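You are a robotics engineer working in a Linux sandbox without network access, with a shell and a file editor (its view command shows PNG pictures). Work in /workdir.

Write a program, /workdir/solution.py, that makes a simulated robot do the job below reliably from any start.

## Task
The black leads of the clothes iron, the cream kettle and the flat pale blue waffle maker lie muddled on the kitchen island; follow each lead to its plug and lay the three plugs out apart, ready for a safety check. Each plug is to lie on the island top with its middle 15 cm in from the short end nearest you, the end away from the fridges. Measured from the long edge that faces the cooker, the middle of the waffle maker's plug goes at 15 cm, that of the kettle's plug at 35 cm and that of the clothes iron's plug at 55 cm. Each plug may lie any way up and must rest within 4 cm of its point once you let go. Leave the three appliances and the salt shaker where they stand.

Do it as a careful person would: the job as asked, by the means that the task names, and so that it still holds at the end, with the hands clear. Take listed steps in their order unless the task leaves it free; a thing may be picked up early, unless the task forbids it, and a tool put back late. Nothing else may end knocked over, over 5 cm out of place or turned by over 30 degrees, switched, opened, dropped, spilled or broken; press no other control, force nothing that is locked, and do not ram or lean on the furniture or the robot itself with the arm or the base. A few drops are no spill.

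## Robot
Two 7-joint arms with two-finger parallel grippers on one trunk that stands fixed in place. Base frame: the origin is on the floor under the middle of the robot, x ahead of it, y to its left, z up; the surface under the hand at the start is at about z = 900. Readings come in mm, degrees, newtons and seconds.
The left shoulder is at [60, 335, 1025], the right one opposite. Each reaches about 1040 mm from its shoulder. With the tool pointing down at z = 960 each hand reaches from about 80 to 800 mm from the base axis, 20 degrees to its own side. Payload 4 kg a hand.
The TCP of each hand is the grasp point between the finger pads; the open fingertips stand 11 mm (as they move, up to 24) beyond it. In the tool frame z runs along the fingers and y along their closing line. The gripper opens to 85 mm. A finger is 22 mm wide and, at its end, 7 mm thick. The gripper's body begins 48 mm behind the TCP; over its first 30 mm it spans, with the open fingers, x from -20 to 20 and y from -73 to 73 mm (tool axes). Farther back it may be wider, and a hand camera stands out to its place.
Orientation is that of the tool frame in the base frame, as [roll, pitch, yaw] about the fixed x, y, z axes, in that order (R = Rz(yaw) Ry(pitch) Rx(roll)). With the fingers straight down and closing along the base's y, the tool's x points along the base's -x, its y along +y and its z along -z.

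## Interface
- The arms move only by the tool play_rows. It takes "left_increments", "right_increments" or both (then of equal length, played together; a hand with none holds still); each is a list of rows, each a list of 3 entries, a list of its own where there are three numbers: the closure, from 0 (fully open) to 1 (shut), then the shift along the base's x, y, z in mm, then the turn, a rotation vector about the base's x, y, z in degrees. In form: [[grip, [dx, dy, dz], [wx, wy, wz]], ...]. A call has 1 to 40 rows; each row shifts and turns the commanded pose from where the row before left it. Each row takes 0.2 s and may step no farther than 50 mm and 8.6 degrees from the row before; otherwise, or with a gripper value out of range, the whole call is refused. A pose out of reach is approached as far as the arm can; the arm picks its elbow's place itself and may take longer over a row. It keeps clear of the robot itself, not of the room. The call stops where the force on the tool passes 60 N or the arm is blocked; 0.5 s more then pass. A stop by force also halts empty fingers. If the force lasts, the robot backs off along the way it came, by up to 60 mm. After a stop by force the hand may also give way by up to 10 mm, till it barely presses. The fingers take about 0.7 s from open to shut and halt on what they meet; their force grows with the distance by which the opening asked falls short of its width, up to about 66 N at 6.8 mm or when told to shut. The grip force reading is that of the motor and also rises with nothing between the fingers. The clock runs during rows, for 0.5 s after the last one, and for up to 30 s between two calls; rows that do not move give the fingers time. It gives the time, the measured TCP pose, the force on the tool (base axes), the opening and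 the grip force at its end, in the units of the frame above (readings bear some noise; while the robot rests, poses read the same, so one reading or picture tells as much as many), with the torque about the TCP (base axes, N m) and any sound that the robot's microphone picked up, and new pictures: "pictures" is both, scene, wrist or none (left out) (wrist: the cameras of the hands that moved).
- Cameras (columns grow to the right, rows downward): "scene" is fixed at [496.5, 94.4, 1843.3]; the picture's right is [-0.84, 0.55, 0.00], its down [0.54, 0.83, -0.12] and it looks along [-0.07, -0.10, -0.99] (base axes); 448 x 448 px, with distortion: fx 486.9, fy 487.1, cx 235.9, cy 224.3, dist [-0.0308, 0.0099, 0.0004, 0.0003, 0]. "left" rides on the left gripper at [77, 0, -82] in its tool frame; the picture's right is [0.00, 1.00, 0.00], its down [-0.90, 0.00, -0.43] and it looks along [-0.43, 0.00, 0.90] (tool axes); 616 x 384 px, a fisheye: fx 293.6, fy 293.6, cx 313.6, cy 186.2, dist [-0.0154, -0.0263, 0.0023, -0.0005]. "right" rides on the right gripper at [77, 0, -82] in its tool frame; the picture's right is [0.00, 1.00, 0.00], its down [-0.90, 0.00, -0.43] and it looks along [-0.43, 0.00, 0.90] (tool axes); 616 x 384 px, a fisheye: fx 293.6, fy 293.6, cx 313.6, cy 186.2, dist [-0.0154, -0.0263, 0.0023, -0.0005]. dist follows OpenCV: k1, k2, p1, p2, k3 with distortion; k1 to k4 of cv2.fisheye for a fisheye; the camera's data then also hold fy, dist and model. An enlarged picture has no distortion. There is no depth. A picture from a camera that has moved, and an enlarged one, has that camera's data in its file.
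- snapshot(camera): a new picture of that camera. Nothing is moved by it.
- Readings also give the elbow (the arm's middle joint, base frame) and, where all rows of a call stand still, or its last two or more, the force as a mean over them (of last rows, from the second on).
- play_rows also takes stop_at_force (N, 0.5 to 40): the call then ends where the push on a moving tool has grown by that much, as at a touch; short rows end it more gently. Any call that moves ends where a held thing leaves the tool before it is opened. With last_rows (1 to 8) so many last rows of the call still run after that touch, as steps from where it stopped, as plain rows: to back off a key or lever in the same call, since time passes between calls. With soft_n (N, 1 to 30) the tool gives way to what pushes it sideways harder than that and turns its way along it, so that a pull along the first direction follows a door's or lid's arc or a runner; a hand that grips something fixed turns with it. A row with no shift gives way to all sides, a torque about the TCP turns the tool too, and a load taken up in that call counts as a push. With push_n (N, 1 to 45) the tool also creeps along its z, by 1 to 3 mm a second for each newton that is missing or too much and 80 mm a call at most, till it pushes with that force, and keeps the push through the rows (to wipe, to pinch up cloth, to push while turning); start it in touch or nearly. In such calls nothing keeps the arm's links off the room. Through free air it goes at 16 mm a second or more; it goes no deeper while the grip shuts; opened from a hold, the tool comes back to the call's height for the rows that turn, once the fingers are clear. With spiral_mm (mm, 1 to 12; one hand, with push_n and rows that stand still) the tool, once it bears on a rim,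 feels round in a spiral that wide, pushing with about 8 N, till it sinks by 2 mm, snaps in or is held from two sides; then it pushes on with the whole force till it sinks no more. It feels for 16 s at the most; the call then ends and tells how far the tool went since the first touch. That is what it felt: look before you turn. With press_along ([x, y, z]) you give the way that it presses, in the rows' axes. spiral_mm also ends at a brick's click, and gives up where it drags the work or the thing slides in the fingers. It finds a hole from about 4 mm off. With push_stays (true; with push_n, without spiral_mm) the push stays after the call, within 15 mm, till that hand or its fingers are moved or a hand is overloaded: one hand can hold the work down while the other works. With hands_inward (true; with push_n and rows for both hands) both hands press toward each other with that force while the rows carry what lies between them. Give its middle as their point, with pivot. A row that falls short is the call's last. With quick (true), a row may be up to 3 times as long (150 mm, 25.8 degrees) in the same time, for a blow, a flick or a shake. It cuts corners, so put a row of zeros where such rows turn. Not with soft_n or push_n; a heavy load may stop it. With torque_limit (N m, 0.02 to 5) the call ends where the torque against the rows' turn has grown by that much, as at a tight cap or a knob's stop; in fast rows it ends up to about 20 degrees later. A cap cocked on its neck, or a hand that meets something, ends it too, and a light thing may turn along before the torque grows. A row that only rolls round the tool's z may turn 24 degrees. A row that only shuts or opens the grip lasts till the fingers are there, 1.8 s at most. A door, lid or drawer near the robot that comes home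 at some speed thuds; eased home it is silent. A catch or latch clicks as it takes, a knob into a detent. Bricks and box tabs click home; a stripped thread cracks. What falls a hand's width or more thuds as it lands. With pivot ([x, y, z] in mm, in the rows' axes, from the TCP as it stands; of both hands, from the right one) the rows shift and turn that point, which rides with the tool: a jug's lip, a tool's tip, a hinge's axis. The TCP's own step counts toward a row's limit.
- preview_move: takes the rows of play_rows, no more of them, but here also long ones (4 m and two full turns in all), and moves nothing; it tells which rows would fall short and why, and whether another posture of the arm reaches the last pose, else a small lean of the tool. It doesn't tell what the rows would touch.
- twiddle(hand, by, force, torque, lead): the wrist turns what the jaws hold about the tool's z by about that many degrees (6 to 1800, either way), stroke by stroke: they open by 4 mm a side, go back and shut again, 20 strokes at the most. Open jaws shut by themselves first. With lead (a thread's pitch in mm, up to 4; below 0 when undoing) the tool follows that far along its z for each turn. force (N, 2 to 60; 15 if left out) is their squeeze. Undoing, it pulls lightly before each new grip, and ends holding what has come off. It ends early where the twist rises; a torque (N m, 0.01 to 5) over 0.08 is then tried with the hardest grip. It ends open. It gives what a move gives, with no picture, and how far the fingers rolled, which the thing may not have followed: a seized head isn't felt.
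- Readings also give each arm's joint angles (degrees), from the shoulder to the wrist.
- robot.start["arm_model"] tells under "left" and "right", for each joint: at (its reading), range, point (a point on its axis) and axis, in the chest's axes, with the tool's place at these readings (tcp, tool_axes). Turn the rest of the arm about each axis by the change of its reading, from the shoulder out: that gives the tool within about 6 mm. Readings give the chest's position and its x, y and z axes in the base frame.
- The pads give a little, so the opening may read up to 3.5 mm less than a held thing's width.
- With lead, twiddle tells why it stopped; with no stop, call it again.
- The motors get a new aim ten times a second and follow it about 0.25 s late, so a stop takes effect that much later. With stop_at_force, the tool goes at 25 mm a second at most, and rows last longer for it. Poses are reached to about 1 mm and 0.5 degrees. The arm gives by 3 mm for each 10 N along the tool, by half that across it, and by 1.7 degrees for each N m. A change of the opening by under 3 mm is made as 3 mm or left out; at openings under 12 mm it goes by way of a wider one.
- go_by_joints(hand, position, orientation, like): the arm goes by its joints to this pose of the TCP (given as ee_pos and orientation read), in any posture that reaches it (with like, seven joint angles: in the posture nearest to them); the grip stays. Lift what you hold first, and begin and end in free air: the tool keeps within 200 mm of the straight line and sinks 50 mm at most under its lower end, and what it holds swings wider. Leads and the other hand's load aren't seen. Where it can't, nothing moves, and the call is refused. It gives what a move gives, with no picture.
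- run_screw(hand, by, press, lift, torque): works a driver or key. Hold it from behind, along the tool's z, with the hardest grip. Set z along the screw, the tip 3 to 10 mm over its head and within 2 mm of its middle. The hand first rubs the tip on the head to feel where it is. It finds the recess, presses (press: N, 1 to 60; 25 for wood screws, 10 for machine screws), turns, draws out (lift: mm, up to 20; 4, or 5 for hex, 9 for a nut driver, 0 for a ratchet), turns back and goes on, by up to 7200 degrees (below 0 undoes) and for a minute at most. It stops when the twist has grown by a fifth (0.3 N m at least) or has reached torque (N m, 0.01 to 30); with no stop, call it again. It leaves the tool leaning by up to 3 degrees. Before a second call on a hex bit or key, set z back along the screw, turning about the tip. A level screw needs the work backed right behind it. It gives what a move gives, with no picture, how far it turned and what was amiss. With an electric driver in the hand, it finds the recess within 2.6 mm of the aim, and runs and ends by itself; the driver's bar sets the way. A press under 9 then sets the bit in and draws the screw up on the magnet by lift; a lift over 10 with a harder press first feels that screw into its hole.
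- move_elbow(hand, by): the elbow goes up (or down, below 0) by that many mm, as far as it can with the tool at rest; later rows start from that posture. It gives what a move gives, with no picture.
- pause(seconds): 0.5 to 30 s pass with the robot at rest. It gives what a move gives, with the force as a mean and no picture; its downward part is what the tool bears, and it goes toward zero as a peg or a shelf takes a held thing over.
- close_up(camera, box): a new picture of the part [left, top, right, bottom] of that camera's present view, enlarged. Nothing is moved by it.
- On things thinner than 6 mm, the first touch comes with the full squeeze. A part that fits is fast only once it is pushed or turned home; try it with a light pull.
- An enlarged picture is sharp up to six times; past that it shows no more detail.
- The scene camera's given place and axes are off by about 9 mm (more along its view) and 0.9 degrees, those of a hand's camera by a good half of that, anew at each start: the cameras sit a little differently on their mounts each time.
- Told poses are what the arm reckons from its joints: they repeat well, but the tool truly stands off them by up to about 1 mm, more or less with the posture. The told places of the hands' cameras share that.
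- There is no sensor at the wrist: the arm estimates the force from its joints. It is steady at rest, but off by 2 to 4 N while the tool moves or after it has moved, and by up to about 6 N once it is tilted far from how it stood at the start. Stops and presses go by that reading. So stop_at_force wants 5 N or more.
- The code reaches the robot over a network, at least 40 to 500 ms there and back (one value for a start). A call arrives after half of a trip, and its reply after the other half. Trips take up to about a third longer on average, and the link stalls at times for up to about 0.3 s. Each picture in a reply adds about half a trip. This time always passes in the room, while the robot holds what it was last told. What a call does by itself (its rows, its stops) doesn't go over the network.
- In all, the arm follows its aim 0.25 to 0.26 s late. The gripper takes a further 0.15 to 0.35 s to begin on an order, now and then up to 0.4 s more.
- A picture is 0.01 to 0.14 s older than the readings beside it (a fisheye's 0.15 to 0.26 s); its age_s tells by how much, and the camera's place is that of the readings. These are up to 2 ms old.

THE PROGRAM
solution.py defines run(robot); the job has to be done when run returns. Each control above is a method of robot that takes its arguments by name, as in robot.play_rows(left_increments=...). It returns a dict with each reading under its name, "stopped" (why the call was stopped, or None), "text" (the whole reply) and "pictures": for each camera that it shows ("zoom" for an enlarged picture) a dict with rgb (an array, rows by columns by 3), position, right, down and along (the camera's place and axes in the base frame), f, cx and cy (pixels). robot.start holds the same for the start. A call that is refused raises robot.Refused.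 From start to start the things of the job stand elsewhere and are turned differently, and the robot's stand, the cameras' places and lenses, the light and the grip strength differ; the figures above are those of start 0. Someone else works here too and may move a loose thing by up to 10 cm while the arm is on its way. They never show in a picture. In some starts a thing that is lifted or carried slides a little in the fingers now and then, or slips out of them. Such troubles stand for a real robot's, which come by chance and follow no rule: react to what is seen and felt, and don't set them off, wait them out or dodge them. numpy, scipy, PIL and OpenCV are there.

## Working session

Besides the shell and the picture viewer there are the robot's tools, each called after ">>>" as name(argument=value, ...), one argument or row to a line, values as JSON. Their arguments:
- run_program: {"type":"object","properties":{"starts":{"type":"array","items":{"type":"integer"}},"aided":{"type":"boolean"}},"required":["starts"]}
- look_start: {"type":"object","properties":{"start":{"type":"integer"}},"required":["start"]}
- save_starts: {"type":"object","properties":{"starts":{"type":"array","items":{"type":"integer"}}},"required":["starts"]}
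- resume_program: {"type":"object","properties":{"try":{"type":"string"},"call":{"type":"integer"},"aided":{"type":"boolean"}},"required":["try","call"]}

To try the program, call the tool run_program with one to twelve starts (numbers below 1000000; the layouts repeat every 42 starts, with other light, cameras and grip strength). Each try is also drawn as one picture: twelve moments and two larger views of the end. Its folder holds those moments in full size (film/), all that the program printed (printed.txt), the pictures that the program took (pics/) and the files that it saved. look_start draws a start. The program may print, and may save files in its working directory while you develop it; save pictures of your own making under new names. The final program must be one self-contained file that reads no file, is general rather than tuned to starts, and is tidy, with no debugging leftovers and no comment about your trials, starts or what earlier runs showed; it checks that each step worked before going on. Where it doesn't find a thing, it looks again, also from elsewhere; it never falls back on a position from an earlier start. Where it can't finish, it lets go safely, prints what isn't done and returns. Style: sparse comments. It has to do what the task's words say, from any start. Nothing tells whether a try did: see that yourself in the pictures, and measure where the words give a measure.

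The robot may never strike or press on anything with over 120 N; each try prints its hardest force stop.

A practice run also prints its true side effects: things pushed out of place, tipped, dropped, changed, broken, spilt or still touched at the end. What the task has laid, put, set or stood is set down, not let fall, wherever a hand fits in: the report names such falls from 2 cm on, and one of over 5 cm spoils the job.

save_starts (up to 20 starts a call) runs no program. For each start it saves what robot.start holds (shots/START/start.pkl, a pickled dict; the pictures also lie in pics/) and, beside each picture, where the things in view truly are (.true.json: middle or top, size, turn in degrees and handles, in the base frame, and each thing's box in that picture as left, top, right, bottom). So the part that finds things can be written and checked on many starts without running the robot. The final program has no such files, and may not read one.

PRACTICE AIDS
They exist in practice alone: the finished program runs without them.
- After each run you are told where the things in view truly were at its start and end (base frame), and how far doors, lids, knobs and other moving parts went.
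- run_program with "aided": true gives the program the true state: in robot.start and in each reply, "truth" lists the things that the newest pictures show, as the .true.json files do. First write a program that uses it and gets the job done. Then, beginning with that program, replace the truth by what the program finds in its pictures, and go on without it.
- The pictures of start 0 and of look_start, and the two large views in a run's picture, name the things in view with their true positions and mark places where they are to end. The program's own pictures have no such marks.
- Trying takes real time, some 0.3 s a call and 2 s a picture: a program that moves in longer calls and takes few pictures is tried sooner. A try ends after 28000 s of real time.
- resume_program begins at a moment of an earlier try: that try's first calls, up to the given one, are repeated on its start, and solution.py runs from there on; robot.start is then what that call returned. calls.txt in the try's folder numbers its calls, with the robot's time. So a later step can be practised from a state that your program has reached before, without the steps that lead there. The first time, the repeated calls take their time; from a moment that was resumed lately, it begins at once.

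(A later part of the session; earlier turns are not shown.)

```bash
cd /workdir; cat dev/vision.py
```

```text
import itertools

import cv2
import numpy as np
from scipy import ndimage, optimize, spatial
from scipy.spatial.transform import Rotation

TOP = 900.0
LEAD_RADIUS = 3.5
KETTLE_HEIGHT = 245.0


def turn(degrees):
    return Rotation.from_rotvec(degrees, degrees=True).as_matrix()


def unit(v):
    return v / (np.linalg.norm(v, axis=-1, keepdims=True) + 1e-12)


def norm(v):
    return np.linalg.norm(v, axis=-1)


def disc(radius):
    return cv2.getStructuringElement(cv2.MORPH_ELLIPSE, (2 * radius + 1, 2 * radius + 1))


def lookup(image, x, y, outside):
    return ndimage.map_coordinates(image, [y, x], order=1, cval=outside)


class View:
    """A picture with its camera, and the outline of all that is black in it."""

    def __init__(self, picture, camera, mounts):
        self.picture, self.camera, self.mounts = picture, camera, mounts
        self.rgb = picture["rgb"].astype(np.float32)
        self.nudge = np.zeros(6)
        self.place()
        self.outline = self._outline()

    def place(self):
        told = Rotation.from_matrix([self.picture[k] for k in ("right", "down", "along")]).as_matrix()
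        error = self.mounts[self.camera] + self.nudge
        self.eye = np.asarray(self.picture["position"]) + error[:3] @ told
        self.axes = turn(error[3:]).T @ told

    def pixel(self, points):
        """Column, row and millimetres per pixel."""
        p = self.picture
        x, y, z = np.moveaxis((points - self.eye) @ self.axes.T, -1, 0)
        r = np.hypot(x, y) + 1e-9
        if p.get("model") == "fisheye":
            k, t = p["dist"], np.arctan2(r, z).clip(max=1.3)
            s = t * t
            gain, far = t * (1 + s * (k[0] + s * (k[1] + s * (k[2] + s * k[3])))) / r, np.hypot(r, z)
        else:
            k, far = p.get("dist", (0, 0)), z.clip(min=1)
            s = ((r / far) ** 2).clip(max=1)
            gain = (1 + s * (k[0] + s * k[1])) / far
        return p["cx"] + p["f"] * gain * x, p["cy"] + p.get("fy", p["f"]) * gain * y, far / p["f"]

    def _outline(self):
        rgb = cv2.GaussianBlur(self.rgb, (0, 0), 0.6)
        red, green, blue = cv2.split(rgb)
        warm = cv2.GaussianBlur(red - blue, (0, 0), 0.8)
        wood = (warm > 0.25 * red) & (red > 45)
        level = np.median(red[wood]) if wood.any() else 128.0

        def around(image):
            weight = cv2.GaussianBlur(wood.astype(np.float32), (0, 0), 9) + 1e-3
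            usual = np.median(image[wood]) if wood.any() else level
            return (cv2.GaussianBlur(image * wood, (0, 0), 9) + 1e-3 * usual) / weight

        ground = cv2.morphologyEx(red, cv2.MORPH_CLOSE, disc(9))
        black = np.maximum(0.62 - red / (ground + 1), 0.4 - red / around(red))
        grey = np.minimum(0.3 - warm / around(warm), 0.85 - (red + warm.clip(min=0) * 8) / (level + 40))
        grey[(green - red > 0.1 * green) & (blue - green < 0.6 * (green - red))] = -0.2
        mask = cv2.resize(np.maximum(black, grey), None, fx=2, fy=2, interpolation=cv2.INTER_CUBIC) > 0
        mask = mask.astype(np.uint8)
        if self.picture.get("model") == "fisheye":
            centre = self.picture["cx"], self.picture["cy"]
            for side in (-1, 1):
                finger = np.array([(85, 42), (150, 36), (200, 125), (280, 125), (280, 220), (140, 220), (85, 120)])
                cv2.fillPoly(mask, [np.int32(2 * (finger * (side, 1) + centre))], 1)
        mask = np.pad(mask, 40, constant_values=1)
        inside, outside = (cv2.distanceTransform(m, cv2.DIST_L2, 5) for m in (mask, 1 - mask))
        return cv2.GaussianBlur(inside - outside, (0, 0), 0.8) / 2

    def within(self, points, kettle=None):
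        """How far (mm) points lie inside the outline; what the view can't see counts as inside."""
        x, y, scale = self.pixel(points)
        depth = lookup(self.outline, 2 * x + 40.5, 2 * y + 40.5, 20.0) * scale
        if kettle is not None:
            ray = self.eye - points
            ray = ray[..., :2] * ((TOP + KETTLE_HEIGHT - points[..., 2:]) / ray[..., 2:]).clip(0, 1)
            offset = kettle - points[..., :2]
            along = ((offset * ray).sum(-1) / ((ray * ray).sum(-1) + 1e-9)).clip(0, 1)
            depth[(along > 0) & (norm(offset - ray * along[..., None]) < 80)] = 20.0
        return depth

    def on_plane(self, x, y, z):
        """Points at height z behind pixels of an enlarged picture."""
        p = self.picture
        rays = np.stack([(x - p["cx"]) / p["f"], (y - p["cy"]) / p["f"], np.ones_like(x)], -1) @ self.axes
        return self.eye + rays * ((z - self.eye[2]) / rays[..., 2])[..., None]


def calibrate(views, overview, wanted, kettle, first):
    """Shift and turn the cameras until the leads' centre lines agree in all views."""
    mounts = overview.mounts
    ridge = overview.outline[40:-40, 40:-40]
    y, x = np.nonzero((ridge > 0.5) & (ridge > cv2.dilate(ridge, disc(2)) - 0.15) & (cv2.dilate(ridge, disc(14)) < ridge + 1))
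    x, y = x / 2 - 0.25, y / 2 - 0.25
    seeds = overview.on_plane(x, y, TOP + 10)
    keep = wanted(seeds) & (overview.within(seeds) < LEAD_RADIUS + 1.5)
    keep = np.flatnonzero(keep)[np.unique(seeds[keep, :2] // 6, axis=0, return_index=True)[1]]
    if len(keep) < 30:
        return None
    x, y = x[keep], y[keep]
    hands = [v for v in views if v.camera != "scene"]

    def best_heights(tolerance, heights, shift=0.0):
        points = overview.on_plane(x[:, None], y[:, None], TOP + heights) + shift
        misses = sum(np.log1p(((LEAD_RADIUS - v.within(points)).clip(0, 25) / tolerance) ** 2) for v in hands)
        return points[np.arange(len(x)), misses.argmin(1)], misses.min(1)

    if first:
        shifts = [np.array([a, b, 0.0]) for a in range(-36, 37, 6) for b in range(-36, 37, 6)]
        shift = min(shifts, key=lambda s: best_heights(7.0, np.array([4.0, 14, 26]), s)[1].sum())
        mounts["scene"][:3] += overview.axes @ shift
    names = list(mounts)
    size = 6 * (len(names) + len(views))
    spread = np.concatenate([np.repeat([9, 0.7] if n == "scene" else [3.5, 0.35], 3) for n in names]
                            + [np.repeat([0.4, 0.06] if v.camera != "scene" else [0.01, 0.01], 3) for v in views])
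    if not first:
        spread[:6 * len(names)] /= 20
    error = np.concatenate([mounts[n] for n in names] + [v.nudge for v in views])
    prior = np.zeros(size) if first else error.copy()
    for view in views:
        view.place()
    for tolerance in (6, 4, 2.5, 1.5, 1, 1) if first else (1.5, 1):
        points, misses = best_heights(tolerance, np.arange(-6.0, 70, 1.5))
        points = points[misses <= np.percentile(misses, 85)]
        for _ in range(5):
            by_point = np.zeros((len(points), len(views), 3))
            by_camera = np.zeros((len(points), len(views), size))
            residual = np.zeros((len(points), len(views)))
            for i, view in enumerate(views):
                around = view.within(points[:, None] + 0.3 * np.vstack([np.zeros(3), np.eye(3), -np.eye(3)]), kettle)
                slope, ray = (around[:, 1:4] - around[:, 4:]) / 0.6, unit(points - view.eye)
                slope -= ray * (slope * ray).sum(1, keepdims=True)
                miss = (LEAD_RADIUS - 1.2 - around[:, 0]).clip(min=0) + 0.8 * norm(slope)
                weight = (around[:, 0] < LEAD_RADIUS + 0.8) * (norm(slope) < 2) / np.hypot(tolerance, miss)
                residual[:, i], by_point[:, i] = weight * miss, weight[:, None] * unit(slope)
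                lever = np.hstack([by_point[:, i] @ view.axes.T,
                                   np.radians(np.cross(points - view.eye, by_point[:, i])) @ view.axes.T])
                for block in (names.index(view.camera), len(names) + i):
                    by_camera[:, i, 6 * block:6 * block + 6] = -lever
            inverse = np.linalg.inv(by_point.transpose(0, 2, 1) @ by_point + np.eye(3) * 0.02 / tolerance ** 2)
            solve = inverse @ by_point.transpose(0, 2, 1)
            free = by_camera - by_point @ (solve @ by_camera)
            matrix = np.einsum("kvi,kvj->ij", free, by_camera, optimize=True) + np.diag(spread ** -2.0)
            pull = np.einsum("kvi,kv->i", free, residual) + (prior - error) / spread ** 2
            # The lowest stretches of lead lie on the top.
            low = np.argsort(points[:, 2])[len(points) // 20:len(points) // 5]
            rise = -(solve @ by_camera)[low, 2].mean(0)
            matrix += 25 * np.outer(rise, rise)
            pull += 25 * rise * (TOP + LEAD_RADIUS - points[low, 2].mean())
            step = np.linalg.solve(matrix, pull)
            points = points + (solve @ (residual - by_camera @ step)[..., None])[..., 0]
            error += step
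            for owner, values in zip([mounts[n] for n in names] + [v.nudge for v in views], error.reshape(-1, 6)):
                owner[:] = values
            for view in views:
                view.place()
    return float(np.median(np.min([v.within(points, kettle) for v in views], 0)))


class Hull:
    """How deep each point near the island top lies inside the black outlines of all views."""

    CELL = 2.0
    LOW = np.array([-40.0, -40.0, -6.0])
    SHAPE = (124, 196, 38)

    def __init__(self, views, island, kettle):
        self.views, self.island, self.kettle = views, island, kettle
        coarse = np.indices(self.SHAPE).reshape(3, -1).T
        near = coarse[self.measure(self.LOW + self.CELL * (2 * coarse + 0.5), -4.5) > -4.5]
        fine = (2 * near[:, None] + np.indices((2, 2, 2)).reshape(3, -1).T).reshape(-1, 3)
        self.grid = np.full(2 * np.array(self.SHAPE), -4.0, np.float32)
        self.grid[tuple(fine.T)] = self.measure(self.LOW + self.CELL * fine, -4.0).clip(min=-4)

    def measure(self, points, floor=-30.0):
        """One view alone counts for little, as a highlight may break a lead's outline in it."""
        world = self.island.to_base(points.reshape(-1, 3))
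        least, second = np.full((2, len(world)), 20.0)
        live = np.arange(len(world))
        for view in self.views:
            depth = view.within(world[live], self.kettle)
            second[live] = np.minimum(second[live], np.maximum(least[live], depth))
            least[live] = np.minimum(least[live], depth)
            live = live[second[live] > floor]
        depth = np.maximum((least + second) / 2, np.minimum(second - 1.5, 1.0) + 0.15 * least.clip(max=0))
        return np.where(second > floor, depth, floor).reshape(points.shape[:-1])

    def at(self, points):
        index = np.moveaxis((points - self.LOW) / self.CELL, -1, 0)
        return ndimage.map_coordinates(self.grid, index.reshape(3, -1), order=1, cval=-4.0).reshape(index.shape[1:])

    def cells(self, least):
        index = np.argwhere(self.grid >= least)
        return self.LOW + self.CELL * index, self.grid[tuple(index.T)]


class Island:
    """Axes at the near corner: u in from the short end, v in from the cooker's edge, z up."""

    def __init__(self, corner, heading):
        self.origin, self.heading = np.array([*corner, TOP]), heading
        self.axes = turn([0, 0, heading]).T

    def to_base(self, points):
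        return self.origin + np.asarray(points) @ self.axes

    def from_base(self, points):
        return (points - self.origin) @ self.axes.T


BODY = np.array([18.0, 20.0, 12.0])
SLEEVE = np.array([0.0, -34.0, 0.0])
BALLS = np.array([(*((BODY - 5) * k), 4.6) for k in itertools.product((-1, 0, 1), (-1, 0, 1), (-1, 1))]
                 + [(0, -23, 0, 5.2), (0, -26, 0, 5.2), (0, -29, 0, 5.2)] * 2)


class Plug:
    """The body's centre and axes: x across, the sleeve along -y, the pins along -z."""

    def __init__(self, centre, axes, misfit):
        self.centre, self.axes, self.misfit = centre, axes, misfit

    def points(self, local):
        return self.centre + local @ self.axes.T

    def distance(self, points):
        return norm((np.abs((points - self.centre) @ self.axes) - BODY).clip(min=0))


def fit_plug(hull, centre):
    """The pose in which body and sleeve lie wholly within the outlines."""
    angles = [(roll, pitch, yaw) for roll in (0, -45, 45, 90) for pitch in range(-75, 90, 25) for yaw in range(0, 360, 20)]
    axes = Rotation.from_euler("yxz", angles, degrees=True).as_matrix()
    centres = np.tile(centre, (len(axes), 1))
    for keep, steps in ((120, 3), (16, 6), (1, 12)):
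        for _ in range(steps):
            levers = BALLS[:, :3] @ axes.transpose(0, 2, 1)
            probe = (centres[:, None] + levers)[:, :, None] + np.vstack([np.zeros(3), np.eye(3)]) * 0.7
            depth = hull.at(probe)
            miss = (BALLS[:, 3] - depth[..., 0]).clip(min=0)
            slope = (depth[..., 1:] - depth[..., :1]) / 0.7 * (miss > 0)[..., None]
            rows = np.concatenate([slope, np.radians(np.cross(levers, slope))], -1)
            across = rows.transpose(0, 2, 1)
            step = np.linalg.solve(across @ rows + np.diag([1, 1, 1, 0.1, 0.1, 0.1]), across @ miss[..., None])[..., 0]
            centres, axes = centres + step[:, :3], turn(step[:, 3:]) @ axes
        misfit = norm(miss)
        best = np.argsort(misfit)[:keep]
        centres, axes, misfit = centres[best], axes[best], misfit[best]
    return Plug(centres[0], axes[0] * (1, 1, 1) if axes[0, 2, 2] > 0 else axes[0] * (-1, 1, -1), misfit[0])


def find_plugs(hull, free):
    points, depth = hull.cells(8.0)
    keep = free(points, 16) & (points[:, 2] > 8) & (points[:, 2] < 60)
    points, depth = points[keep], depth[keep]
    plugs = []
    while len(points) and len(plugs) < 6:
        peak = points[depth.argmax()]
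        near = (norm(points - peak) < 14) & (depth > depth.max() - 2.5)
        plugs.append(fit_plug(hull, points[near].mean(0)))
        keep = (norm(points - peak) > 14) & (plugs[-1].distance(points) > 6)
        points, depth = points[keep], depth[keep]
    return sorted(plugs, key=lambda plug: plug.misfit)
```

```bash
cd /workdir; cat dev/aided2.py
```

```text
import numpy as np, pickle, time, itertools
from scipy.spatial.transform import Rotation as Rot

TOP=900.0
LOG=[]
def log(*a,**k): LOG.append(' '.join(map(str,a))); open('log.txt','w').write('\n'.join(LOG))
SIDE={'left':1,'right':-1}
DOWN=np.diag([-1.0,1.0,-1.0])
def turn(v): return Rot.from_rotvec(np.radians(v)).as_matrix()
def unit(v): return v/np.linalg.norm(v,axis=-1,keepdims=True)
def wrap(a): return (a+180)%360-180
def tool_axes(q): return turn([q[4],q[5],0])@turn([0,0,q[3]])@DOWN
def pose_of(p,R,hand):
    z=R[:,2]; ax=np.cross([0,0,-1.0],z); s=np.linalg.norm(ax)
    lean=ax/s*np.degrees(np.arctan2(s,-z[2])) if s>1e-9 else np.zeros(3)
    F=turn(-lean)@R@DOWN
    a=np.degrees(np.arctan2(F[1,0],F[0,0]))
    s=SIDE[hand]; mid=np.degrees(np.arctan2(p[1]-335*s,p[0]-60))+180*s
    return np.array([*p,mid+wrap(a-mid),lean[0],lean[1]])
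def posture(hand,p,R):
    s=SIDE[hand]; S=np.array([60,335*s,1025.0]); W=p-309.5*R[:,2]
    d=np.linalg.norm(W-S); e=(W-S)/d
    al=(421**2-314**2+d*d)/(2*d); up=unit(np.array([0,0,1.0])-e*e[2])
    E=S+al*e+np.sqrt(max(421**2-al*al,0))*up
    f=unit(W-E); n=unit(np.cross(f,R[:,2]))
    j6=np.degrees(np.arccos(f@R[:,2]))
    j7=wrap(180+s*np.degrees(np.arctan2(np.cross(n,R[:,1])@R[:,2],n@R[:,1])))
    return d,j6,j7
def strain(hand,p,R):
    d,j6,j7=posture(hand,p,R)
    return max((d-715)/15,(j6-105)/10,(abs(j7)-150)/15,(25-j6)/10,0)
HAND=np.array([[0,y,z,r] for y in(-1,1) for y,z,r in((y*36,0,13),(y*40,-25,16),(y*50,-55,23))]+
   [[0,0,-75,32],[0,0,-115,45],[0,0,-160,48],[0,0,-220,48],[0,0,-300,55],[77,0,-82,27],[50,0,-110,25],[58,-28,-165,28],[58,28,-165,28]],float)

class Rob:
    def __init__(s,robot):
        s.robot=robot; s.r=robot.start; s.grip={'left':0,'right':0}; s.shots=[]
    def pose(s,h):
        q=pose_of(np.array(s.r[h+'_ee_pos']),Rot.from_euler('xyz',s.r[h+'_orientation'],degrees=True).as_matrix(),h)
        sg=SIDE[h]; mid=np.degrees(np.arctan2(q[1]-335*sg,q[0]-60))+180*sg
        want=mid-sg*s.r[h+'_joint angles'][6]
        q[3]=want+wrap(q[3]-want); return q
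    def rows(s,h,way,step=45,start=None,ang=8):
        q0=s.pose(h) if start is None else start; out=[]
        for q1 in way:
            d=q1-q0; n=int(max(1,np.ceil(np.linalg.norm(d[:3])/step),np.ceil((abs(d[3])+np.linalg.norm(d[4:]))/ang)))
            for i in range(n):
                w=Rot.from_matrix(tool_axes(q0+d*(i+1)/n)@tool_axes(q0+d*i/n).T).as_rotvec(degrees=True)
                out.append([s.grip[h],(d[:3]/n).tolist(),w.tolist()])
            q0=q1
        return out
    def play(s,rows,pictures=None,**k):
        n=max(map(len,rows.values()))
        rows={h:r+[[s.grip[h],[0,0,0],[0,0,0]]]*(n-len(r)) for h,r in rows.items()}
        for i in range(0,n,40):
            kk=dict(k)
            if pictures and i+40>=n: kk['pictures']=pictures
            s.r=s.robot.play_rows(**{h+'_increments':r[i:i+40] for h,r in rows.items()},**kk)
            if s.r['stopped']: log('   stopped',s.r['stopped']); break
        return s.r
    def move(s,h,*way,step=45,ang=8,**k):
        r=s.play({h:s.rows(h,way,step,ang=ang)},**k); e=s.pose(h)-way[-1]
        if np.abs(e).max()>4: log('   off',h,e.round(),np.round(r[h+'_joint angles']),posture(h,way[-1][:3],tool_axes(way[-1])))
        return r
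    def jaws(s,h,mm):
        s.grip[h]=float(np.clip(1-mm/85,0,1)); return s.play({h:[[s.grip[h],[0,0,0],[0,0,0]]]*2})
    def keep(s,tag,r):
        for c,p in r['pictures'].items():
            s.shots.append(dict(tag=tag,cam=c,pic=p,read={k:v for k,v in r.items() if k not in('pictures','text')}))

PARK={'left':np.array([300,480,1130,250,0,0.]),'right':np.array([290,-470,1130,-75,0,0.])}
NAMES=['waffle iron plug','kettle base plug','iron plug']
VIEWS={'right':[[230,-10,220,-60,22,-7],[287,110,194,-38,20,11],[190,290,200,-45,-10,-10],[-10,190,240,-18,-12,-27]],
       'left':[[15,576,250,226,-22,-27],[199,450,183,216,-28,-18],[0,418,230,280,-25,-14]]}
def run(robot):
    R=Rob(robot); T={}; truths={}
    def upd(r):
        for t in r['truth']: T[t['name']]=t
    upd(robot.start); R.keep('start',robot.start)
    still=lambda h:[[R.grip[h],[0,0,0],[0,0,0]]]*3
    r=R.play({h:R.rows(h,[PARK[h]])+still(h) for h in SIDE},pictures='both'); upd(r); R.keep('park',r); sc=r['pictures']['scene']
    log('park',[(R.pose(h)-PARK[h]).round() for h in SIDE])
    u=np.array([1,-1,0])/2**.5; v=np.array([1,1,0])/2**.5
    if 'island top' in T: O=np.array(T['island top']['top'])-630*u-351*v
    else: O=np.array([*T['kettle base']['centre'][:2],900])-419*u-336*v
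    at=lambda a,b,z=0: O+a*u+b*v+[0,0,z]
    def px(P):
        d=P-sc['position']; return np.array([sc['cx']+sc['f']*(d@sc['right'])/(d@sc['along']),sc['cy']+sc['f']*(d@sc['down'])/(d@sc['along'])])
    def zoom(tag):
        for us,vs in (((-30,420),(-30,730)),((110,380),(130,520))):
            P=np.array([px(at(a,b)) for a in us for b in vs]); lo=P.min(0).clip(0,447); hi=P.max(0).clip(0,447)
            r=robot.close_up(camera='scene',box=[int(x) for x in(*lo,*hi)]); R.keep(tag,r); upd(r)
    K=at(419,336)
    def gap(p,M):
        P=p+HAND[:,:3]@M.T; r=HAND[:,3]
        k=np.maximum(np.linalg.norm(P[:,:2]-K[:2],axis=1)-82,P[:,2]-1140)-r
        w=np.maximum(np.maximum(395-(P-O)@u,(P-O)@v-230),P[:,2]-985)-r
        t=(P[6:,2]-r[6:]-950)
        return min(k.min(),w.min(),t.min()+10)
    def route(h,q1):
        q0=R.pose(h); hub=np.array([*at(90,330+SIDE[h]*110,170)])
        def cost(way):
            Q=np.vstack([np.linspace(a,b,12) for a,b in zip([q0]+way,way)])
            return max(0,25-min(gap(q[:3],tool_axes(q)) for q in Q))+max(0,max(posture(h,q[:3],tool_axes(q))[0] for q in Q)-718)+len(way)
        return min(([q1],[np.r_[hub,q0[3:]],q1],[np.r_[hub,q1[3:]],q1],[np.r_[hub,q0[3:]],np.r_[hub,q1[3:]],q1]),key=cost)
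    def survey(tag,first):
        out=None
        for h in sorted(SIDE,key=lambda h:h!=first):
            R.grip[h]=0
            for w in VIEWS[h][::-1 if h==first else 1]:
                q=np.r_[at(*w[:3]),w[3:]]
                rows={h:R.rows(h,route(h,q))+still(h)}
                if out: rows[out]=R.rows(out,route(out,PARK[out]))+still(out); out=None
                r=R.play(rows,pictures='wrist'); upd(r); r['pictures']={h:r['pictures'][h]}; R.keep(tag,r)
                if np.abs(R.pose(h)-q).max()>4: log('view off',h,w,(R.pose(h)-q).round())
            out=h
        R.move(out,*route(out,PARK[out])); zoom(tag); truths[tag]=dict(T)
    goals=[at(150,b) for b in(150,350,550)]
    anchors=[at(395,205),at(330,336),None]
    def errs(): return [float(np.linalg.norm(np.array(T[n]['centre'][:2])-g[:2])) for n,g in zip(NAMES,goals)]
    def show(tag): log(tag,' '.join('%s(%4d,%4d,%3d) y%4d t%3d'%(n[0],(T[n]['centre']-O)@u,(T[n]['centre']-O)@v,T[n]['centre'][2]-900,wrap(T[n]['yaw']-45),T[n]['tilt']) for n in NAMES),np.round(errs()),R.r['clock'])
    show('start'); survey('s0','right'); show('start')
    for it in range(8):
        e=errs()
        if max(e)<25: break
        order=[0,2,1]
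        i=order[it] if it<3 else next(j for j in order if e[j]>=25)
        if e[i]<20: continue
        t=T[NAMES[i]]; c=np.array(t['centre'],float); c[2]=TOP+38 if t['tilt']<45 else TOP+33
        g=goals[i]+[0,0,c[2]-TOP]
        dy=0
        if anchors[i] is not None:
            f=lambda p:np.degrees(np.arctan2(*(p-anchors[i])[1::-1])); dy=wrap(f(g)-f(c))
        best=[]
        for h,fl,pit,rol in itertools.product(SIDE,(0,180),range(-40,41,10),range(-20,21,10)):
            M=turn([0,0,t['yaw']-90+fl])@DOWN@turn([0,pit,0])@turn([rol,0,0])
            q=pose_of(c,M,h); q2=q.copy(); q2[:3]=g; q2[3]+=dy
            for k in (1,.5,0):
                q2[4:]=q[4:]*k; M2=tool_axes(q2)
                cost=100*max(strain(h,c,M),strain(h,c-70*M[:,2],M),strain(h,c+[0,0,40],M),strain(h,g+[0,0,40],M2),strain(h,g-70*M2[:,2],M2))+0.3*abs(pit)+abs(rol)+8*max(0,20-min(gap(c,M),gap(g,M2)))+.2*(1-k)*np.linalg.norm(q[4:])+.01*posture(h,c,M)[0]+.01*abs(q[3]-PARK[h][3])
                if abs(pose_of(g,M2,h)[3]-q2[3])>1: cost+=500
                best.append((cost,h,q,q2.copy(),pit,rol))
        cost,h,q,q2,pit,rol=min(best,key=lambda b:b[0])
        log('move',NAMES[i],h,'cost %.0f'%cost,pit,rol,'dy %.0f'%dy,q.round())
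        back=lambda q,d:q-np.r_[tool_axes(q)[:,2]*d,0,0,0]
        R.grip[h]=1-56/85
        r=R.play({h:R.rows(h,route(h,back(q,70)))+still(h)},pictures='wrist'); upd(r); R.keep('h%d'%it,r); show('  hovr'); truths['h%d'%it]=dict(T)
        if np.linalg.norm(np.array(T[NAMES[i]]['centre'][:2])-c[:2])>8:
            log('MOVED'); survey('s%d'%(it+1),h); continue
        r=R.move(h,q,step=15); upd(r); show('  down')
        r=R.jaws(h,20); upd(r); show('  grip %.1f'%r[h+'_opening'])
        lift=np.array([0,0,35,0,0,0.])
        r=R.move(h,q+lift,q2+lift,step=12,ang=4); upd(r); show('  over')
        if not r['stopped']:
            q3=q2.copy(); q3[2]=TOP+29
            r=R.play({h:R.rows(h,[q3],step=5)},stop_at_force=8); upd(r); show('  set  %s %.0f'%(r[h+'_force'],r[h+'_ee_pos'][2]))
        R.jaws(h,56)
        r=R.move(h,back(R.pose(h),70),step=15); upd(r); show('  free')
        survey('s%d'%(it+1),h); show('  end ')
    r=robot.pause(seconds=5); upd(r); show('final')
    pickle.dump(dict(shots=R.shots,O=O,truths=truths),open('out.pkl','wb'))
    print(np.round(errs()),it)
```

```bash
cd /workdir; for f in data.py t4.py sheet.py zs.py common.py optview.py; do echo "## $f"; cat dev/$f; done; ls runs/008_start22 | head -30; cat runs/008_start22/log.txt
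```

```text
## data.py
import pickle,glob,numpy as np,cv2,os
U=np.array([1,-1,0])/2**.5; V=np.array([1,1,0])/2**.5
NAMES=['waffle iron plug','kettle base plug','iron plug']
def runs(pat='008*'):
    for f in sorted(glob.glob(f'/workdir/runs/{pat}/out.pkl')):
        d=pickle.load(open(f,'rb')); d['name']=f.split('/')[-2]
        for s in d['shots']: s['pic']['cam']='scene' if s['cam']=='zoom' else s['cam']
        yield d
def pics(d,tag): return [s['pic'] for s in d['shots'] if s['tag']==tag]
def project(p,P):
    c=(P-p['position'])@np.array([p['right'],p['down'],p['along']]).T
    r=np.hypot(c[...,0],c[...,1])+1e-9
    if p.get('model')=='fisheye':
        t=np.arctan2(r,c[...,2]);k=p['dist']; s=t*(1+k[0]*t**2+k[1]*t**4+k[2]*t**6+k[3]*t**8)/r
    else: s=1/c[...,2]
    return p['cx']+p['f']*c[...,0]*s,p['cy']+p['f']*c[...,1]*s
## t4.py
from data import *
from vision import *
from sheet import sheet
import time,sys
out=[]
for d in runs():
    O=d['O']; isl=Island(O[:2],-45)
    mounts={c:np.zeros(6) for c in('scene','left','right')}
    for tag in [t for t in d['truths'] if t[0]=='s'][:4]:
        T=d['truths'][tag]; K=np.array(T['kettle base']['centre'][:2]) if 'kettle base' in T else (O+419*U+336*V)[:2]; k=isl.from_base(np.r_[K,0])[:2]
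        wanted=lambda P:((P-O)@U>15)&((P-O)@U<380)&((P-O)@V>20)&((P-O)@V<680)&(norm(P[...,:2]-K)>110)
        free=lambda P,m:(P[...,0]>0)&(P[...,0]<395-m)&(P[...,1]>0)&(P[...,1]<700)&(norm(P[...,:2]-k)>90+m)
        vs=[View(p,p['cam'],mounts) for p in pics(d,tag)]
        q=calibrate(vs,vs[-2],wanted,K,tag=='s0'); t=time.time()
        H=Hull(vs[::-1],isl,K); t1=time.time(); pl=find_plugs(H,free)
        msg=''
        for p in pl:
            c=isl.to_base(p.points(np.array([0,0,-9.5]))); n=min(NAMES,key=lambda n:norm(c-T[n]['centre']))
            ax=isl.axes.T@p.axes; yaw=np.degrees(np.arctan2(ax[1,0],ax[0,0]))
            msg+=' |%s %.1f %s y%d t%d/%d'%(n[0],p.misfit,np.round(c-T[n]['centre']).astype(int),(yaw-T[n]['yaw']+180)%360-180,np.degrees(np.arccos(ax[2,2])),T[n]['tilt'])
        if tag=='s0': print(*[np.round(m,1) for m in mounts.values()],'%.1f %.1f'%(t1-t,time.time()-t1))
        print(d['name'][9:],tag,'%.2f'%q,msg.replace('  ',' '))
        if (d['name'][9:],tag) in (('22','s0'),('22','s3'),('23','s0'),('29','s1'),('38','s0'),('4','s0')):
            g=H.grid; z=g.argmax(2)*2-6; m=g.max(2)
            im=cv2.applyColorMap(np.clip(z*4,0,255).astype('u1'),cv2.COLORMAP_TURBO)*np.clip((m+0)/3,0,1)[...,None]
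            out.append(cv2.resize(im[60:235,60:320].astype('u1'),None,fx=2.4,fy=2.4))
sheet(out,'/workdir/view/a.png',410)
## sheet.py
import cv2,numpy as np,sys,glob
def sheet(files,out,H=384,W=1850):
    rows=[];cur=[];w=0
    for f in files:
        im=cv2.imread(f) if isinstance(f,str) else f
        im=cv2.resize(im,(int(im.shape[1]*H/im.shape[0]),H),interpolation=cv2.INTER_AREA)
        if isinstance(f,str): cv2.putText(im,f.split('/')[-1][:-4],(3,15),0,0.5,(0,255,0),1)
        if w+im.shape[1]>W: rows.append(cur);cur=[];w=0
        cur.append(im);w+=im.shape[1]
    rows.append(cur)
    rows=[np.hstack(r) for r in rows]; W=max(r.shape[1] for r in rows)
    cv2.imwrite(out,np.vstack([np.pad(r,((0,0),(0,W-r.shape[1]),(0,0))) for r in rows]))
if __name__=='__main__':
    sheet(sys.argv[2:],'/workdir/view/a.png',int(sys.argv[1]))
## zs.py
from common import *
from sheet import sheet
u=np.array([1,-1,0])/2**.5; v=np.array([1,1,0])/2**.5
out=[]
for run in sys.argv[1:]:
    d=pickle.load(open(f'/workdir/runs/{run}/out.pkl','rb')); O=d['O']
    a,b=np.mgrid[-10:420,60:640]; P=O+a[...,None]*u+b[...,None]*v+[0,0,15]
    for s in [s for s in d['shots'] if s['cam']=='zoom'][::2][:6]:
        p=s['pic']; c=(P-p['position'])@np.array([p['right'],p['down'],p['along']]).T
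        im=cv2.remap(p['rgb'][:,:,::-1],(p['cx']+p['f']*c[...,0]/c[...,2]).astype('f4'),(p['cy']+p['f']*c[...,1]/c[...,2]).astype('f4'),cv2.INTER_LINEAR)
        for g in (150,350,550): cv2.circle(im,(g-60,160),40,(0,255,0),1)
        cv2.putText(im,run[-2:]+s['tag'],(5,30),0,1,(0,255,255),2); out.append(im)
sheet(out,'/workdir/view/a.png',225)
## common.py
import pickle,cv2,numpy as np,sys,json
def load(s): return pickle.load(open(f'/workdir/shots/{s}/start.pkl','rb'))
def truth(s):
    T={}
    for c in ('scene','left','right'):
        for t in json.load(open(f'/workdir/shots/{s}/pics/000_{c}.true.json'))['things']:
            T.setdefault(t['name'],t)
    return T
def frame(T):
    t=T['island top']; a=np.radians(t['yaw']); u=np.array([np.cos(a),np.sin(a)])
    if u[0]<0: u=-u
    v=np.array([-u[1],u[0]])
    o=np.array(t['top'][:2])-u*t['size'][0]/2-v*t['size'][1]/2
    return o,u,v
## optview.py
import numpy as np
from aided1 import *
rng=np.random.default_rng(1)
u=np.array([1,-1,0])/2**.5; v=np.array([1,1,0])/2**.5; B=np.array([u,v,[0,0,1]])
Os=[np.array([x-29,y-1,900.]) for x,y in((222,-131),(293,-131),(328,-95),(293,-60))]
g=np.mgrid[10:400:35,30:690:40].reshape(2,-1).T.astype(float); g=g[(np.hypot(g[:,0]-419,g[:,1]-336)>88)]
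P=np.c_[g,np.full(len(g),15.)]
w=np.where((g[:,0]>110)&(g[:,0]<340)&(g[:,1]>100)&(g[:,1]<570),1,.25)
w[np.hypot(g[:,0]-320,g[:,1]-300)<70]=2; w[np.hypot(g[:,0]-370,g[:,1]-220)<50]=2
ts=np.array([[np.cos(a),np.sin(a),0] for a in np.arange(4)*np.pi/4]); ns=np.cross([0,0,1],ts)
C=np.array([[0,1,0],[-.9027,0,-.4304],[-.4304,0,.9027]])
def info(eye,ok,f=294):
    ray=P-eye; d=np.linalg.norm(ray,axis=1)
    for s in np.linspace(0.02,.7,25):
        Q=P-ray*s; ok=ok&~((np.hypot(Q[:,0]-419,Q[:,1]-336)<78)&(Q[:,2]<230))
    n=unit(np.cross(ts[None],ray[:,None])); a=(n*ns).sum(-1); b=n[...,2]
    k=(ok/(0.8**2+(d/f*.6)**2))[:,None]*(ray[:,2]/d<-.45)[:,None]
    return np.stack([a*a*k,a*b*k,b*b*k],-1)
def cand(h):
    while 1:
        q=np.array([rng.uniform(-120,320),rng.uniform(-50,720),rng.uniform(130,300),rng.uniform(*((-110,0) if h=='right' else (170,300))),*rng.uniform(-30,30,2)]).round()
        M=tool_axes(q)
        if any(strain(h,O+q[:3]@B,M)>0 for O in Os): continue
        H=q[:3]+HAND[:,:3]@M.T@B.T
        if (np.hypot(H[:,0]-419,H[:,1]-336)-HAND[:,3]).min()<150 or (H[:,2]-HAND[:,3]).min()<115: continue
        eye=q[:3]+B@M@[77,0,-82]; c=(P-eye)@B@M@C.T
        r=np.hypot(c[:,0],c[:,1]); t=np.arctan2(r,c[:,2]); x=294*t*c[:,0]/r; y=294*t*c[:,1]/r
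        ok=(t<.95)&(y>-180)&(y<190)&~((abs(x)>95)&(y>40))
        return q,info(eye,ok)
cs={h:[cand(h) for _ in range(2500)] for h in SIDE}
I={h:np.array([c[1] for c in cs[h]]) for h in SIDE}
base=info(np.array([200,330,930.]),np.ones(len(P),bool),900)
def score(J):
    lam=(J[...,0]+J[...,2])/2-np.hypot((J[...,0]-J[...,2])/2,J[...,1])
    return (np.log(lam+.03).mean(-1)*w).sum(-1)/w.sum()
for hs in (['right']*3+['left']*3,['right']*4+['left']*3):
  best=(-9,)
  for rep in range(3):
    sel=[rng.integers(2500) for h in hs]
    for it in range(4):
        for i,h in enumerate(hs):
            J=base+sum(I[hh][s] for j,(hh,s) in enumerate(zip(hs,sel)) if j!=i)
            sc=score(J+I[h]); sel[i]=sc.argmax()
    best=max(best,(sc.max(),sel))
  print(best[0])
  for h,s in zip(hs,best[1]):
    q=cs[h][s][0]; print(h,q,(q[:3]+B@tool_axes(q)@[77,0,-82]).round(),'cover %.2f'%((I[h][s].sum((1,2))>0)@w/w.sum()))
calls.txt
film
film.png
log.txt
out.pkl
pics
printed.txt
solution.py
park [array([ 1., -1., -0., -0.,  0., -0.]), array([0., 0., 0., 0., 0., 0.])]
start w( 314, 137, 20) y -80 t 21 k( 279, 293, 21) y  79 t  1 i( 205, 385, 20) y -86 t 25 [165. 141. 173.] 7.7
start w( 314, 137, 20) y -80 t 21 k( 279, 293, 21) y  79 t  1 i( 205, 385, 20) y -86 t 25 [165. 141. 173.] 35.5
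move waffle iron plug right cost 19 -10 -10 dy -27 [ 513. -257.  938. -124.  -14.   -3.]
  hovr w( 314, 137, 20) y -80 t 21 k( 279, 293, 21) y  79 t  1 i( 205, 385, 20) y -86 t 25 [165. 141. 173.] 40.0
  down w( 314, 137, 20) y -80 t 21 k( 279, 293, 21) y  79 t  1 i( 205, 385, 20) y -86 t 25 [165. 141. 173.] 41.9
  grip 36.0 w( 317, 138, 22) y -78 t 23 k( 279, 293, 21) y  79 t  1 i( 205, 385, 20) y -86 t 25 [168. 141. 173.] 43.8
  over w( 156, 151, 52) y-105 t 29 k( 279, 293, 21) y  79 t  1 i( 205, 385, 20) y -86 t 25 [  6. 141. 173.] 47.9
   stopped stopped in row 9 (right hand): the force on the tool changed by as much as was asked; the commanded pose now lies on the row's line, as far along as the tool got
  set  [1.7, -1.1, 1.5] 942 w( 155, 152, 21) y-106 t 30 k( 279, 293, 21) y  79 t  1 i( 205, 385, 20) y -86 t 25 [  6. 141. 173.] 50.4
  free w( 232, 153, 20) y-106 t 25 k( 279, 293, 21) y  79 t  1 i( 205, 385, 20) y -86 t 25 [ 83. 141. 173.] 53.7
  end  w( 232, 153, 20) y-106 t 25 k( 279, 293, 21) y  79 t  1 i( 205, 385, 20) y -86 t 25 [ 83. 141. 173.] 79.8
move iron plug left cost 10 10 0 dy 0 [611.  -4. 938. 229.   8.  -7.]
  hovr w( 232, 153, 20) y-106 t 25 k( 279, 293, 21) y  79 t  1 i( 205, 385, 20) y -86 t 25 [ 83. 141. 173.] 85.2
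  down w( 232, 153, 20) y-106 t 25 k( 279, 293, 21) y  79 t  1 i( 205, 385, 20) y -86 t 25 [ 83. 141. 173.] 87.1
  grip 36.0 w( 232, 153, 20) y-106 t 25 k( 279, 293, 21) y  79 t  1 i( 205, 386, 20) y -86 t 25 [ 83. 141. 173.] 88.8
  over w( 232, 153, 20) y-106 t 25 k( 279, 293, 21) y  79 t  1 i( 150, 550, 53) y -86 t 25 [ 83. 141.   1.] 93.2
   stopped stopped in row 9 (left hand): the force on the tool changed by as much as was asked; the commanded pose now lies on the row's line, as far along as the tool got
  set  [-1.0, 0.1, 1.0] 938 w( 232, 153, 20) y-106 t 25 k( 279, 293, 21) y  79 t  1 i( 149, 549, 20) y -86 t 26 [ 83. 141.   0.] 96.0
  free w( 232, 153, 20) y-106 t 25 k( 279, 293, 21) y  79 t  1 i( 149, 549, 20) y -85 t 25 [ 83. 141.   0.] 99.5
  end  w( 232, 153, 20) y-106 t 25 k( 279, 293, 21) y  79 t  1 i( 149, 549, 20) y -85 t 25 [ 83. 141.   0.] 124.8
move kettle base plug left cost 19 40 0 dy -45 [ 598. -122.  938.  214.   22.  -33.]
  hovr w( 232, 153, 20) y-106 t 25 k( 279, 293, 21) y  79 t  1 i( 149, 549, 20) y -85 t 25 [ 83. 141.   0.] 130.6
  down w( 232, 153, 20) y-106 t 25 k( 279, 293, 21) y  79 t  1 i( 149, 549, 20) y -85 t 25 [ 83. 141.   0.] 132.5
  grip 36.0 w( 232, 153, 20) y-106 t 25 k( 279, 293, 22) y  79 t  1 i( 149, 549, 20) y -85 t 25 [ 83. 141.   0.] 134.3
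  over w( 232, 153, 20) y-106 t 25 k( 142, 353, 59) y  42 t 28 i( 149, 549, 20) y -85 t 25 [83.  9.  0.] 138.1
   stopped stopped in row 9 (left hand): the force on the tool changed by as much as was asked; the commanded pose now lies on the row's line, as far along as the tool got
  set  [-0.6, -0.9, -0.8] 938 w( 232, 153, 20) y-106 t 25 k( 144, 354, 24) y  42 t 28 i( 149, 549, 20) y -85 t 25 [83.  7.  0.] 140.8
  free w( 232, 153, 20) y-106 t 25 k( 248, 345, 21) y  63 t 52 i( 149, 549, 20) y -85 t 25 [83. 98.  0.] 144.2
  end  w( 232, 153, 20) y-106 t 25 k( 248, 345, 21) y  63 t 52 i( 149, 549, 20) y -85 t 25 [83. 98.  0.] 171.6
move waffle iron plug right cost 6 0 0 dy -5 [ 466. -188.  938. -151.    0.    0.]
  hovr w( 232, 153, 20) y-106 t 25 k( 248, 345, 21) y  63 t 52 i( 149, 549, 20) y -85 t 25 [83. 98.  0.] 176.1
  down w( 232, 153, 20) y-106 t 25 k( 248, 345, 21) y  63 t 52 i( 149, 549, 20) y -85 t 25 [83. 98.  0.] 177.9
  grip 36.0 w( 232, 153, 20) y-106 t 25 k( 248, 345, 21) y  63 t 52 i( 149, 549, 20) y -85 t 25 [83. 98.  0.] 179.7
  over w( 151, 152, 51) y-111 t 29 k( 248, 345, 21) y  63 t 52 i( 149, 549, 20) y -85 t 25 [ 3. 98.  0.] 182.5
   stopped stopped in row 8 (right hand): the force on the tool changed by as much as was asked; the commanded pose now lies on the row's line, as far along as the tool got
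  set  [0.2, -2.0, 1.2] 941 w( 151, 153, 19) y-111 t 29 k( 248, 345, 21) y  63 t 52 i( 149, 549, 20) y -85 t 25 [ 4. 98.  0.] 184.9
  free w( 214, 154, 20) y-118 t 25 k( 248, 345, 21) y  63 t 52 i( 149, 549, 20) y -85 t 25 [64. 98.  0.] 188.7
  end  w( 214, 154, 20) y-118 t 25 k( 248, 345, 21) y  63 t 52 i( 149, 549, 20) y -85 t 25 [64. 98.  0.] 215.4
move waffle iron plug right cost 6 0 0 dy -3 [ 454. -174.  938. -163.    0.    0.]
  hovr w( 214, 154, 20) y-118 t 25 k( 248, 345, 21) y  63 t 52 i( 149, 549, 20) y -85 t 25 [64. 98.  0.] 220.3
  down w( 214, 154, 20) y-118 t 25 k( 248, 345, 21) y  63 t 52 i( 149, 549, 20) y -85 t 25 [64. 98.  0.] 222.3
  grip 36.0 w( 213, 153, 20) y-118 t 25 k( 248, 345, 21) y  63 t 52 i( 149, 549, 20) y -85 t 25 [64. 98.  0.] 224.0
  over w( 149, 148, 54) y-120 t 25 k( 248, 345, 21) y  63 t 52 i( 149, 549, 20) y -85 t 25 [ 1. 98.  0.] 226.6
   stopped stopped in row 9 (right hand): the force on the tool changed by as much as was asked; the commanded pose now lies on the row's line, as far along as the tool got
  set  [0.9, -2.3, 0.2] 939 w( 151, 150, 20) y-120 t 25 k( 248, 345, 21) y  63 t 52 i( 149, 549, 20) y -85 t 25 [ 2. 98.  0.] 229.2
  free w( 200, 154, 20) y-131 t 25 k( 248, 345, 21) y  63 t 52 i( 149, 549, 20) y -85 t 25 [50. 98.  0.] 232.6
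  end  w( 200, 154, 20) y-131 t 25 k( 248, 345, 21) y  63 t 52 i( 149, 549, 20) y -85 t 25 [50. 98.  0.] 260.2
move waffle iron plug right cost 6 0 0 dy -2 [ 444. -164.  938. -176.    0.    0.]
  hovr w( 200, 154, 20) y-131 t 25 k( 248, 345, 21) y  63 t 52 i( 149, 549, 20) y -85 t 25 [50. 98.  0.] 265.4
  down w( 200, 154, 20) y-131 t 25 k( 248, 345, 21) y  63 t 52 i( 149, 549, 20) y -85 t 25 [50. 98.  0.] 267.2
  grip 36.0 w( 200, 154, 20) y-131 t 25 k( 248, 345, 21) y  63 t 52 i( 149, 549, 20) y -85 t 25 [50. 98.  0.] 269.0
  over w( 149, 148, 53) y-133 t 25 k( 248, 345, 21) y  63 t 52 i( 149, 549, 20) y -85 t 25 [ 1. 98.  0.] 271.4
   stopped stopped in row 9 (right hand): the force on the tool changed by as much as was asked; the commanded pose now lies on the row's line, as far along as the tool got
  set  [0.8, -1.8, 1.0] 939 w( 149, 149, 20) y-134 t 25 k( 248, 345, 21) y  63 t 52 i( 149, 549, 20) y -85 t 25 [ 1. 98.  0.] 274.0
  free w( 178, 155, 20) y-147 t 25 k( 248, 345, 21) y  63 t 52 i( 149, 549, 20) y -85 t 25 [29. 98.  0.] 277.6
  end  w( 178, 155, 20) y-147 t 25 k( 248, 345, 21) y  63 t 52 i( 149, 549, 20) y -85 t 25 [29. 98.  0.] 305.0
move waffle iron plug right cost 5 0 0 dy -0 [ 429. -148.  938.  -12.    0.    0.]
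  hovr w( 178, 155, 20) y-147 t 25 k( 248, 345, 21) y  63 t 52 i( 149, 549, 20) y -85 t 25 [29. 98.  0.] 309.2
  down w( 178, 155, 20) y-147 t 25 k( 248, 345, 21) y  63 t 52 i( 149, 549, 20) y -85 t 25 [29. 98.  0.] 311.1
  grip 36.0 w( 178, 155, 20) y-147 t 25 k( 248, 345, 21) y  63 t 52 i( 149, 549, 20) y -85 t 25 [29. 98.  0.] 312.9
  over w( 151, 149, 54) y-148 t 25 k( 248, 345, 21) y  63 t 52 i( 149, 549, 20) y -85 t 25 [ 1. 98.  0.] 314.8
   stopped stopped in row 9 (right hand): the force on the tool changed by as much as was asked; the commanded pose now lies on the row's line, as far along as the tool got
  set  [0.1, -1.5, 0.1] 938 w( 151, 149, 20) y-148 t 25 k( 248, 345, 21) y  63 t 52 i( 149, 549, 20) y -85 t 25 [ 1. 98.  0.] 317.5
  free w( 171, 152, 20) y-155 t 25 k( 248, 345, 21) y  63 t 52 i( 149, 549, 20) y -85 t 25 [21. 98.  0.] 320.9
  end  w( 171, 152, 20) y-155 t 25 k( 248, 345, 21) y  63 t 52 i( 149, 549, 20) y -85 t 25 [21. 98.  0.] 344.0
move kettle base plug right cost 10 10 0 dy 2 [ 613.  -63.  933. -162.    3.  -10.]
  hovr w( 171, 152, 20) y-155 t 25 k( 248, 345, 21) y  63 t 52 i( 149, 549, 20) y -85 t 25 [21. 98.  0.] 349.1
  down w( 171, 152, 20) y-155 t 25 k( 240, 341, 21) y  70 t 53 i( 149, 549, 20) y -85 t 25 [21. 91.  0.] 351.0
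  grip 54.0 w( 171, 152, 20) y-155 t 25 k( 241, 341, 21) y  69 t 54 i( 149, 549, 20) y -85 t 25 [21. 92.  0.] 352.7
  over w( 171, 152, 20) y-155 t 25 k( 142, 345, 55) y  71 t 54 i( 149, 549, 20) y -85 t 25 [21.  9.  0.] 355.8
  set  [1.4, -1.6, 6.8] 933 w( 171, 152, 20) y-155 t 25 k( 144, 344, 21) y  71 t 53 i( 149, 549, 20) y -85 t 25 [21.  8.  0.] 358.2
  free w( 171, 152, 20) y-155 t 25 k( 250, 321, 21) y  90 t 51 i( 149, 549, 20) y -85 t 25 [ 21. 105.   0.] 361.7
  end  w( 171, 152, 20) y-155 t 25 k( 250, 321, 21) y  90 t 51 i( 149, 549, 20) y -85 t 25 [ 21. 105.   0.] 389.5
final w( 171, 152, 20) y-155 t 25 k( 250, 321, 21) y  90 t 51 i( 149, 549, 20) y -85 t 25 [ 21. 105.   0.] 389.5
```

View /workdir/start0/pics/000_scene.png

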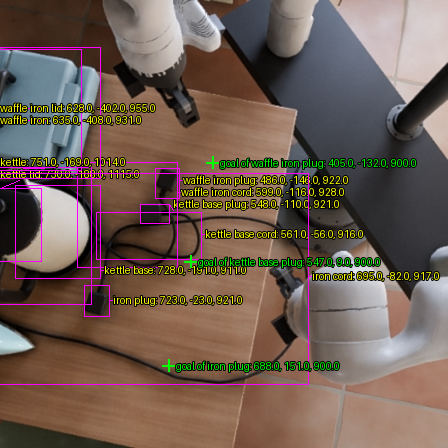

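```bash
cd /workdir/dev; python zs.py 008_start22 008_start23 008_start29 008_start38 008_start24
```

```text
(no output)
```

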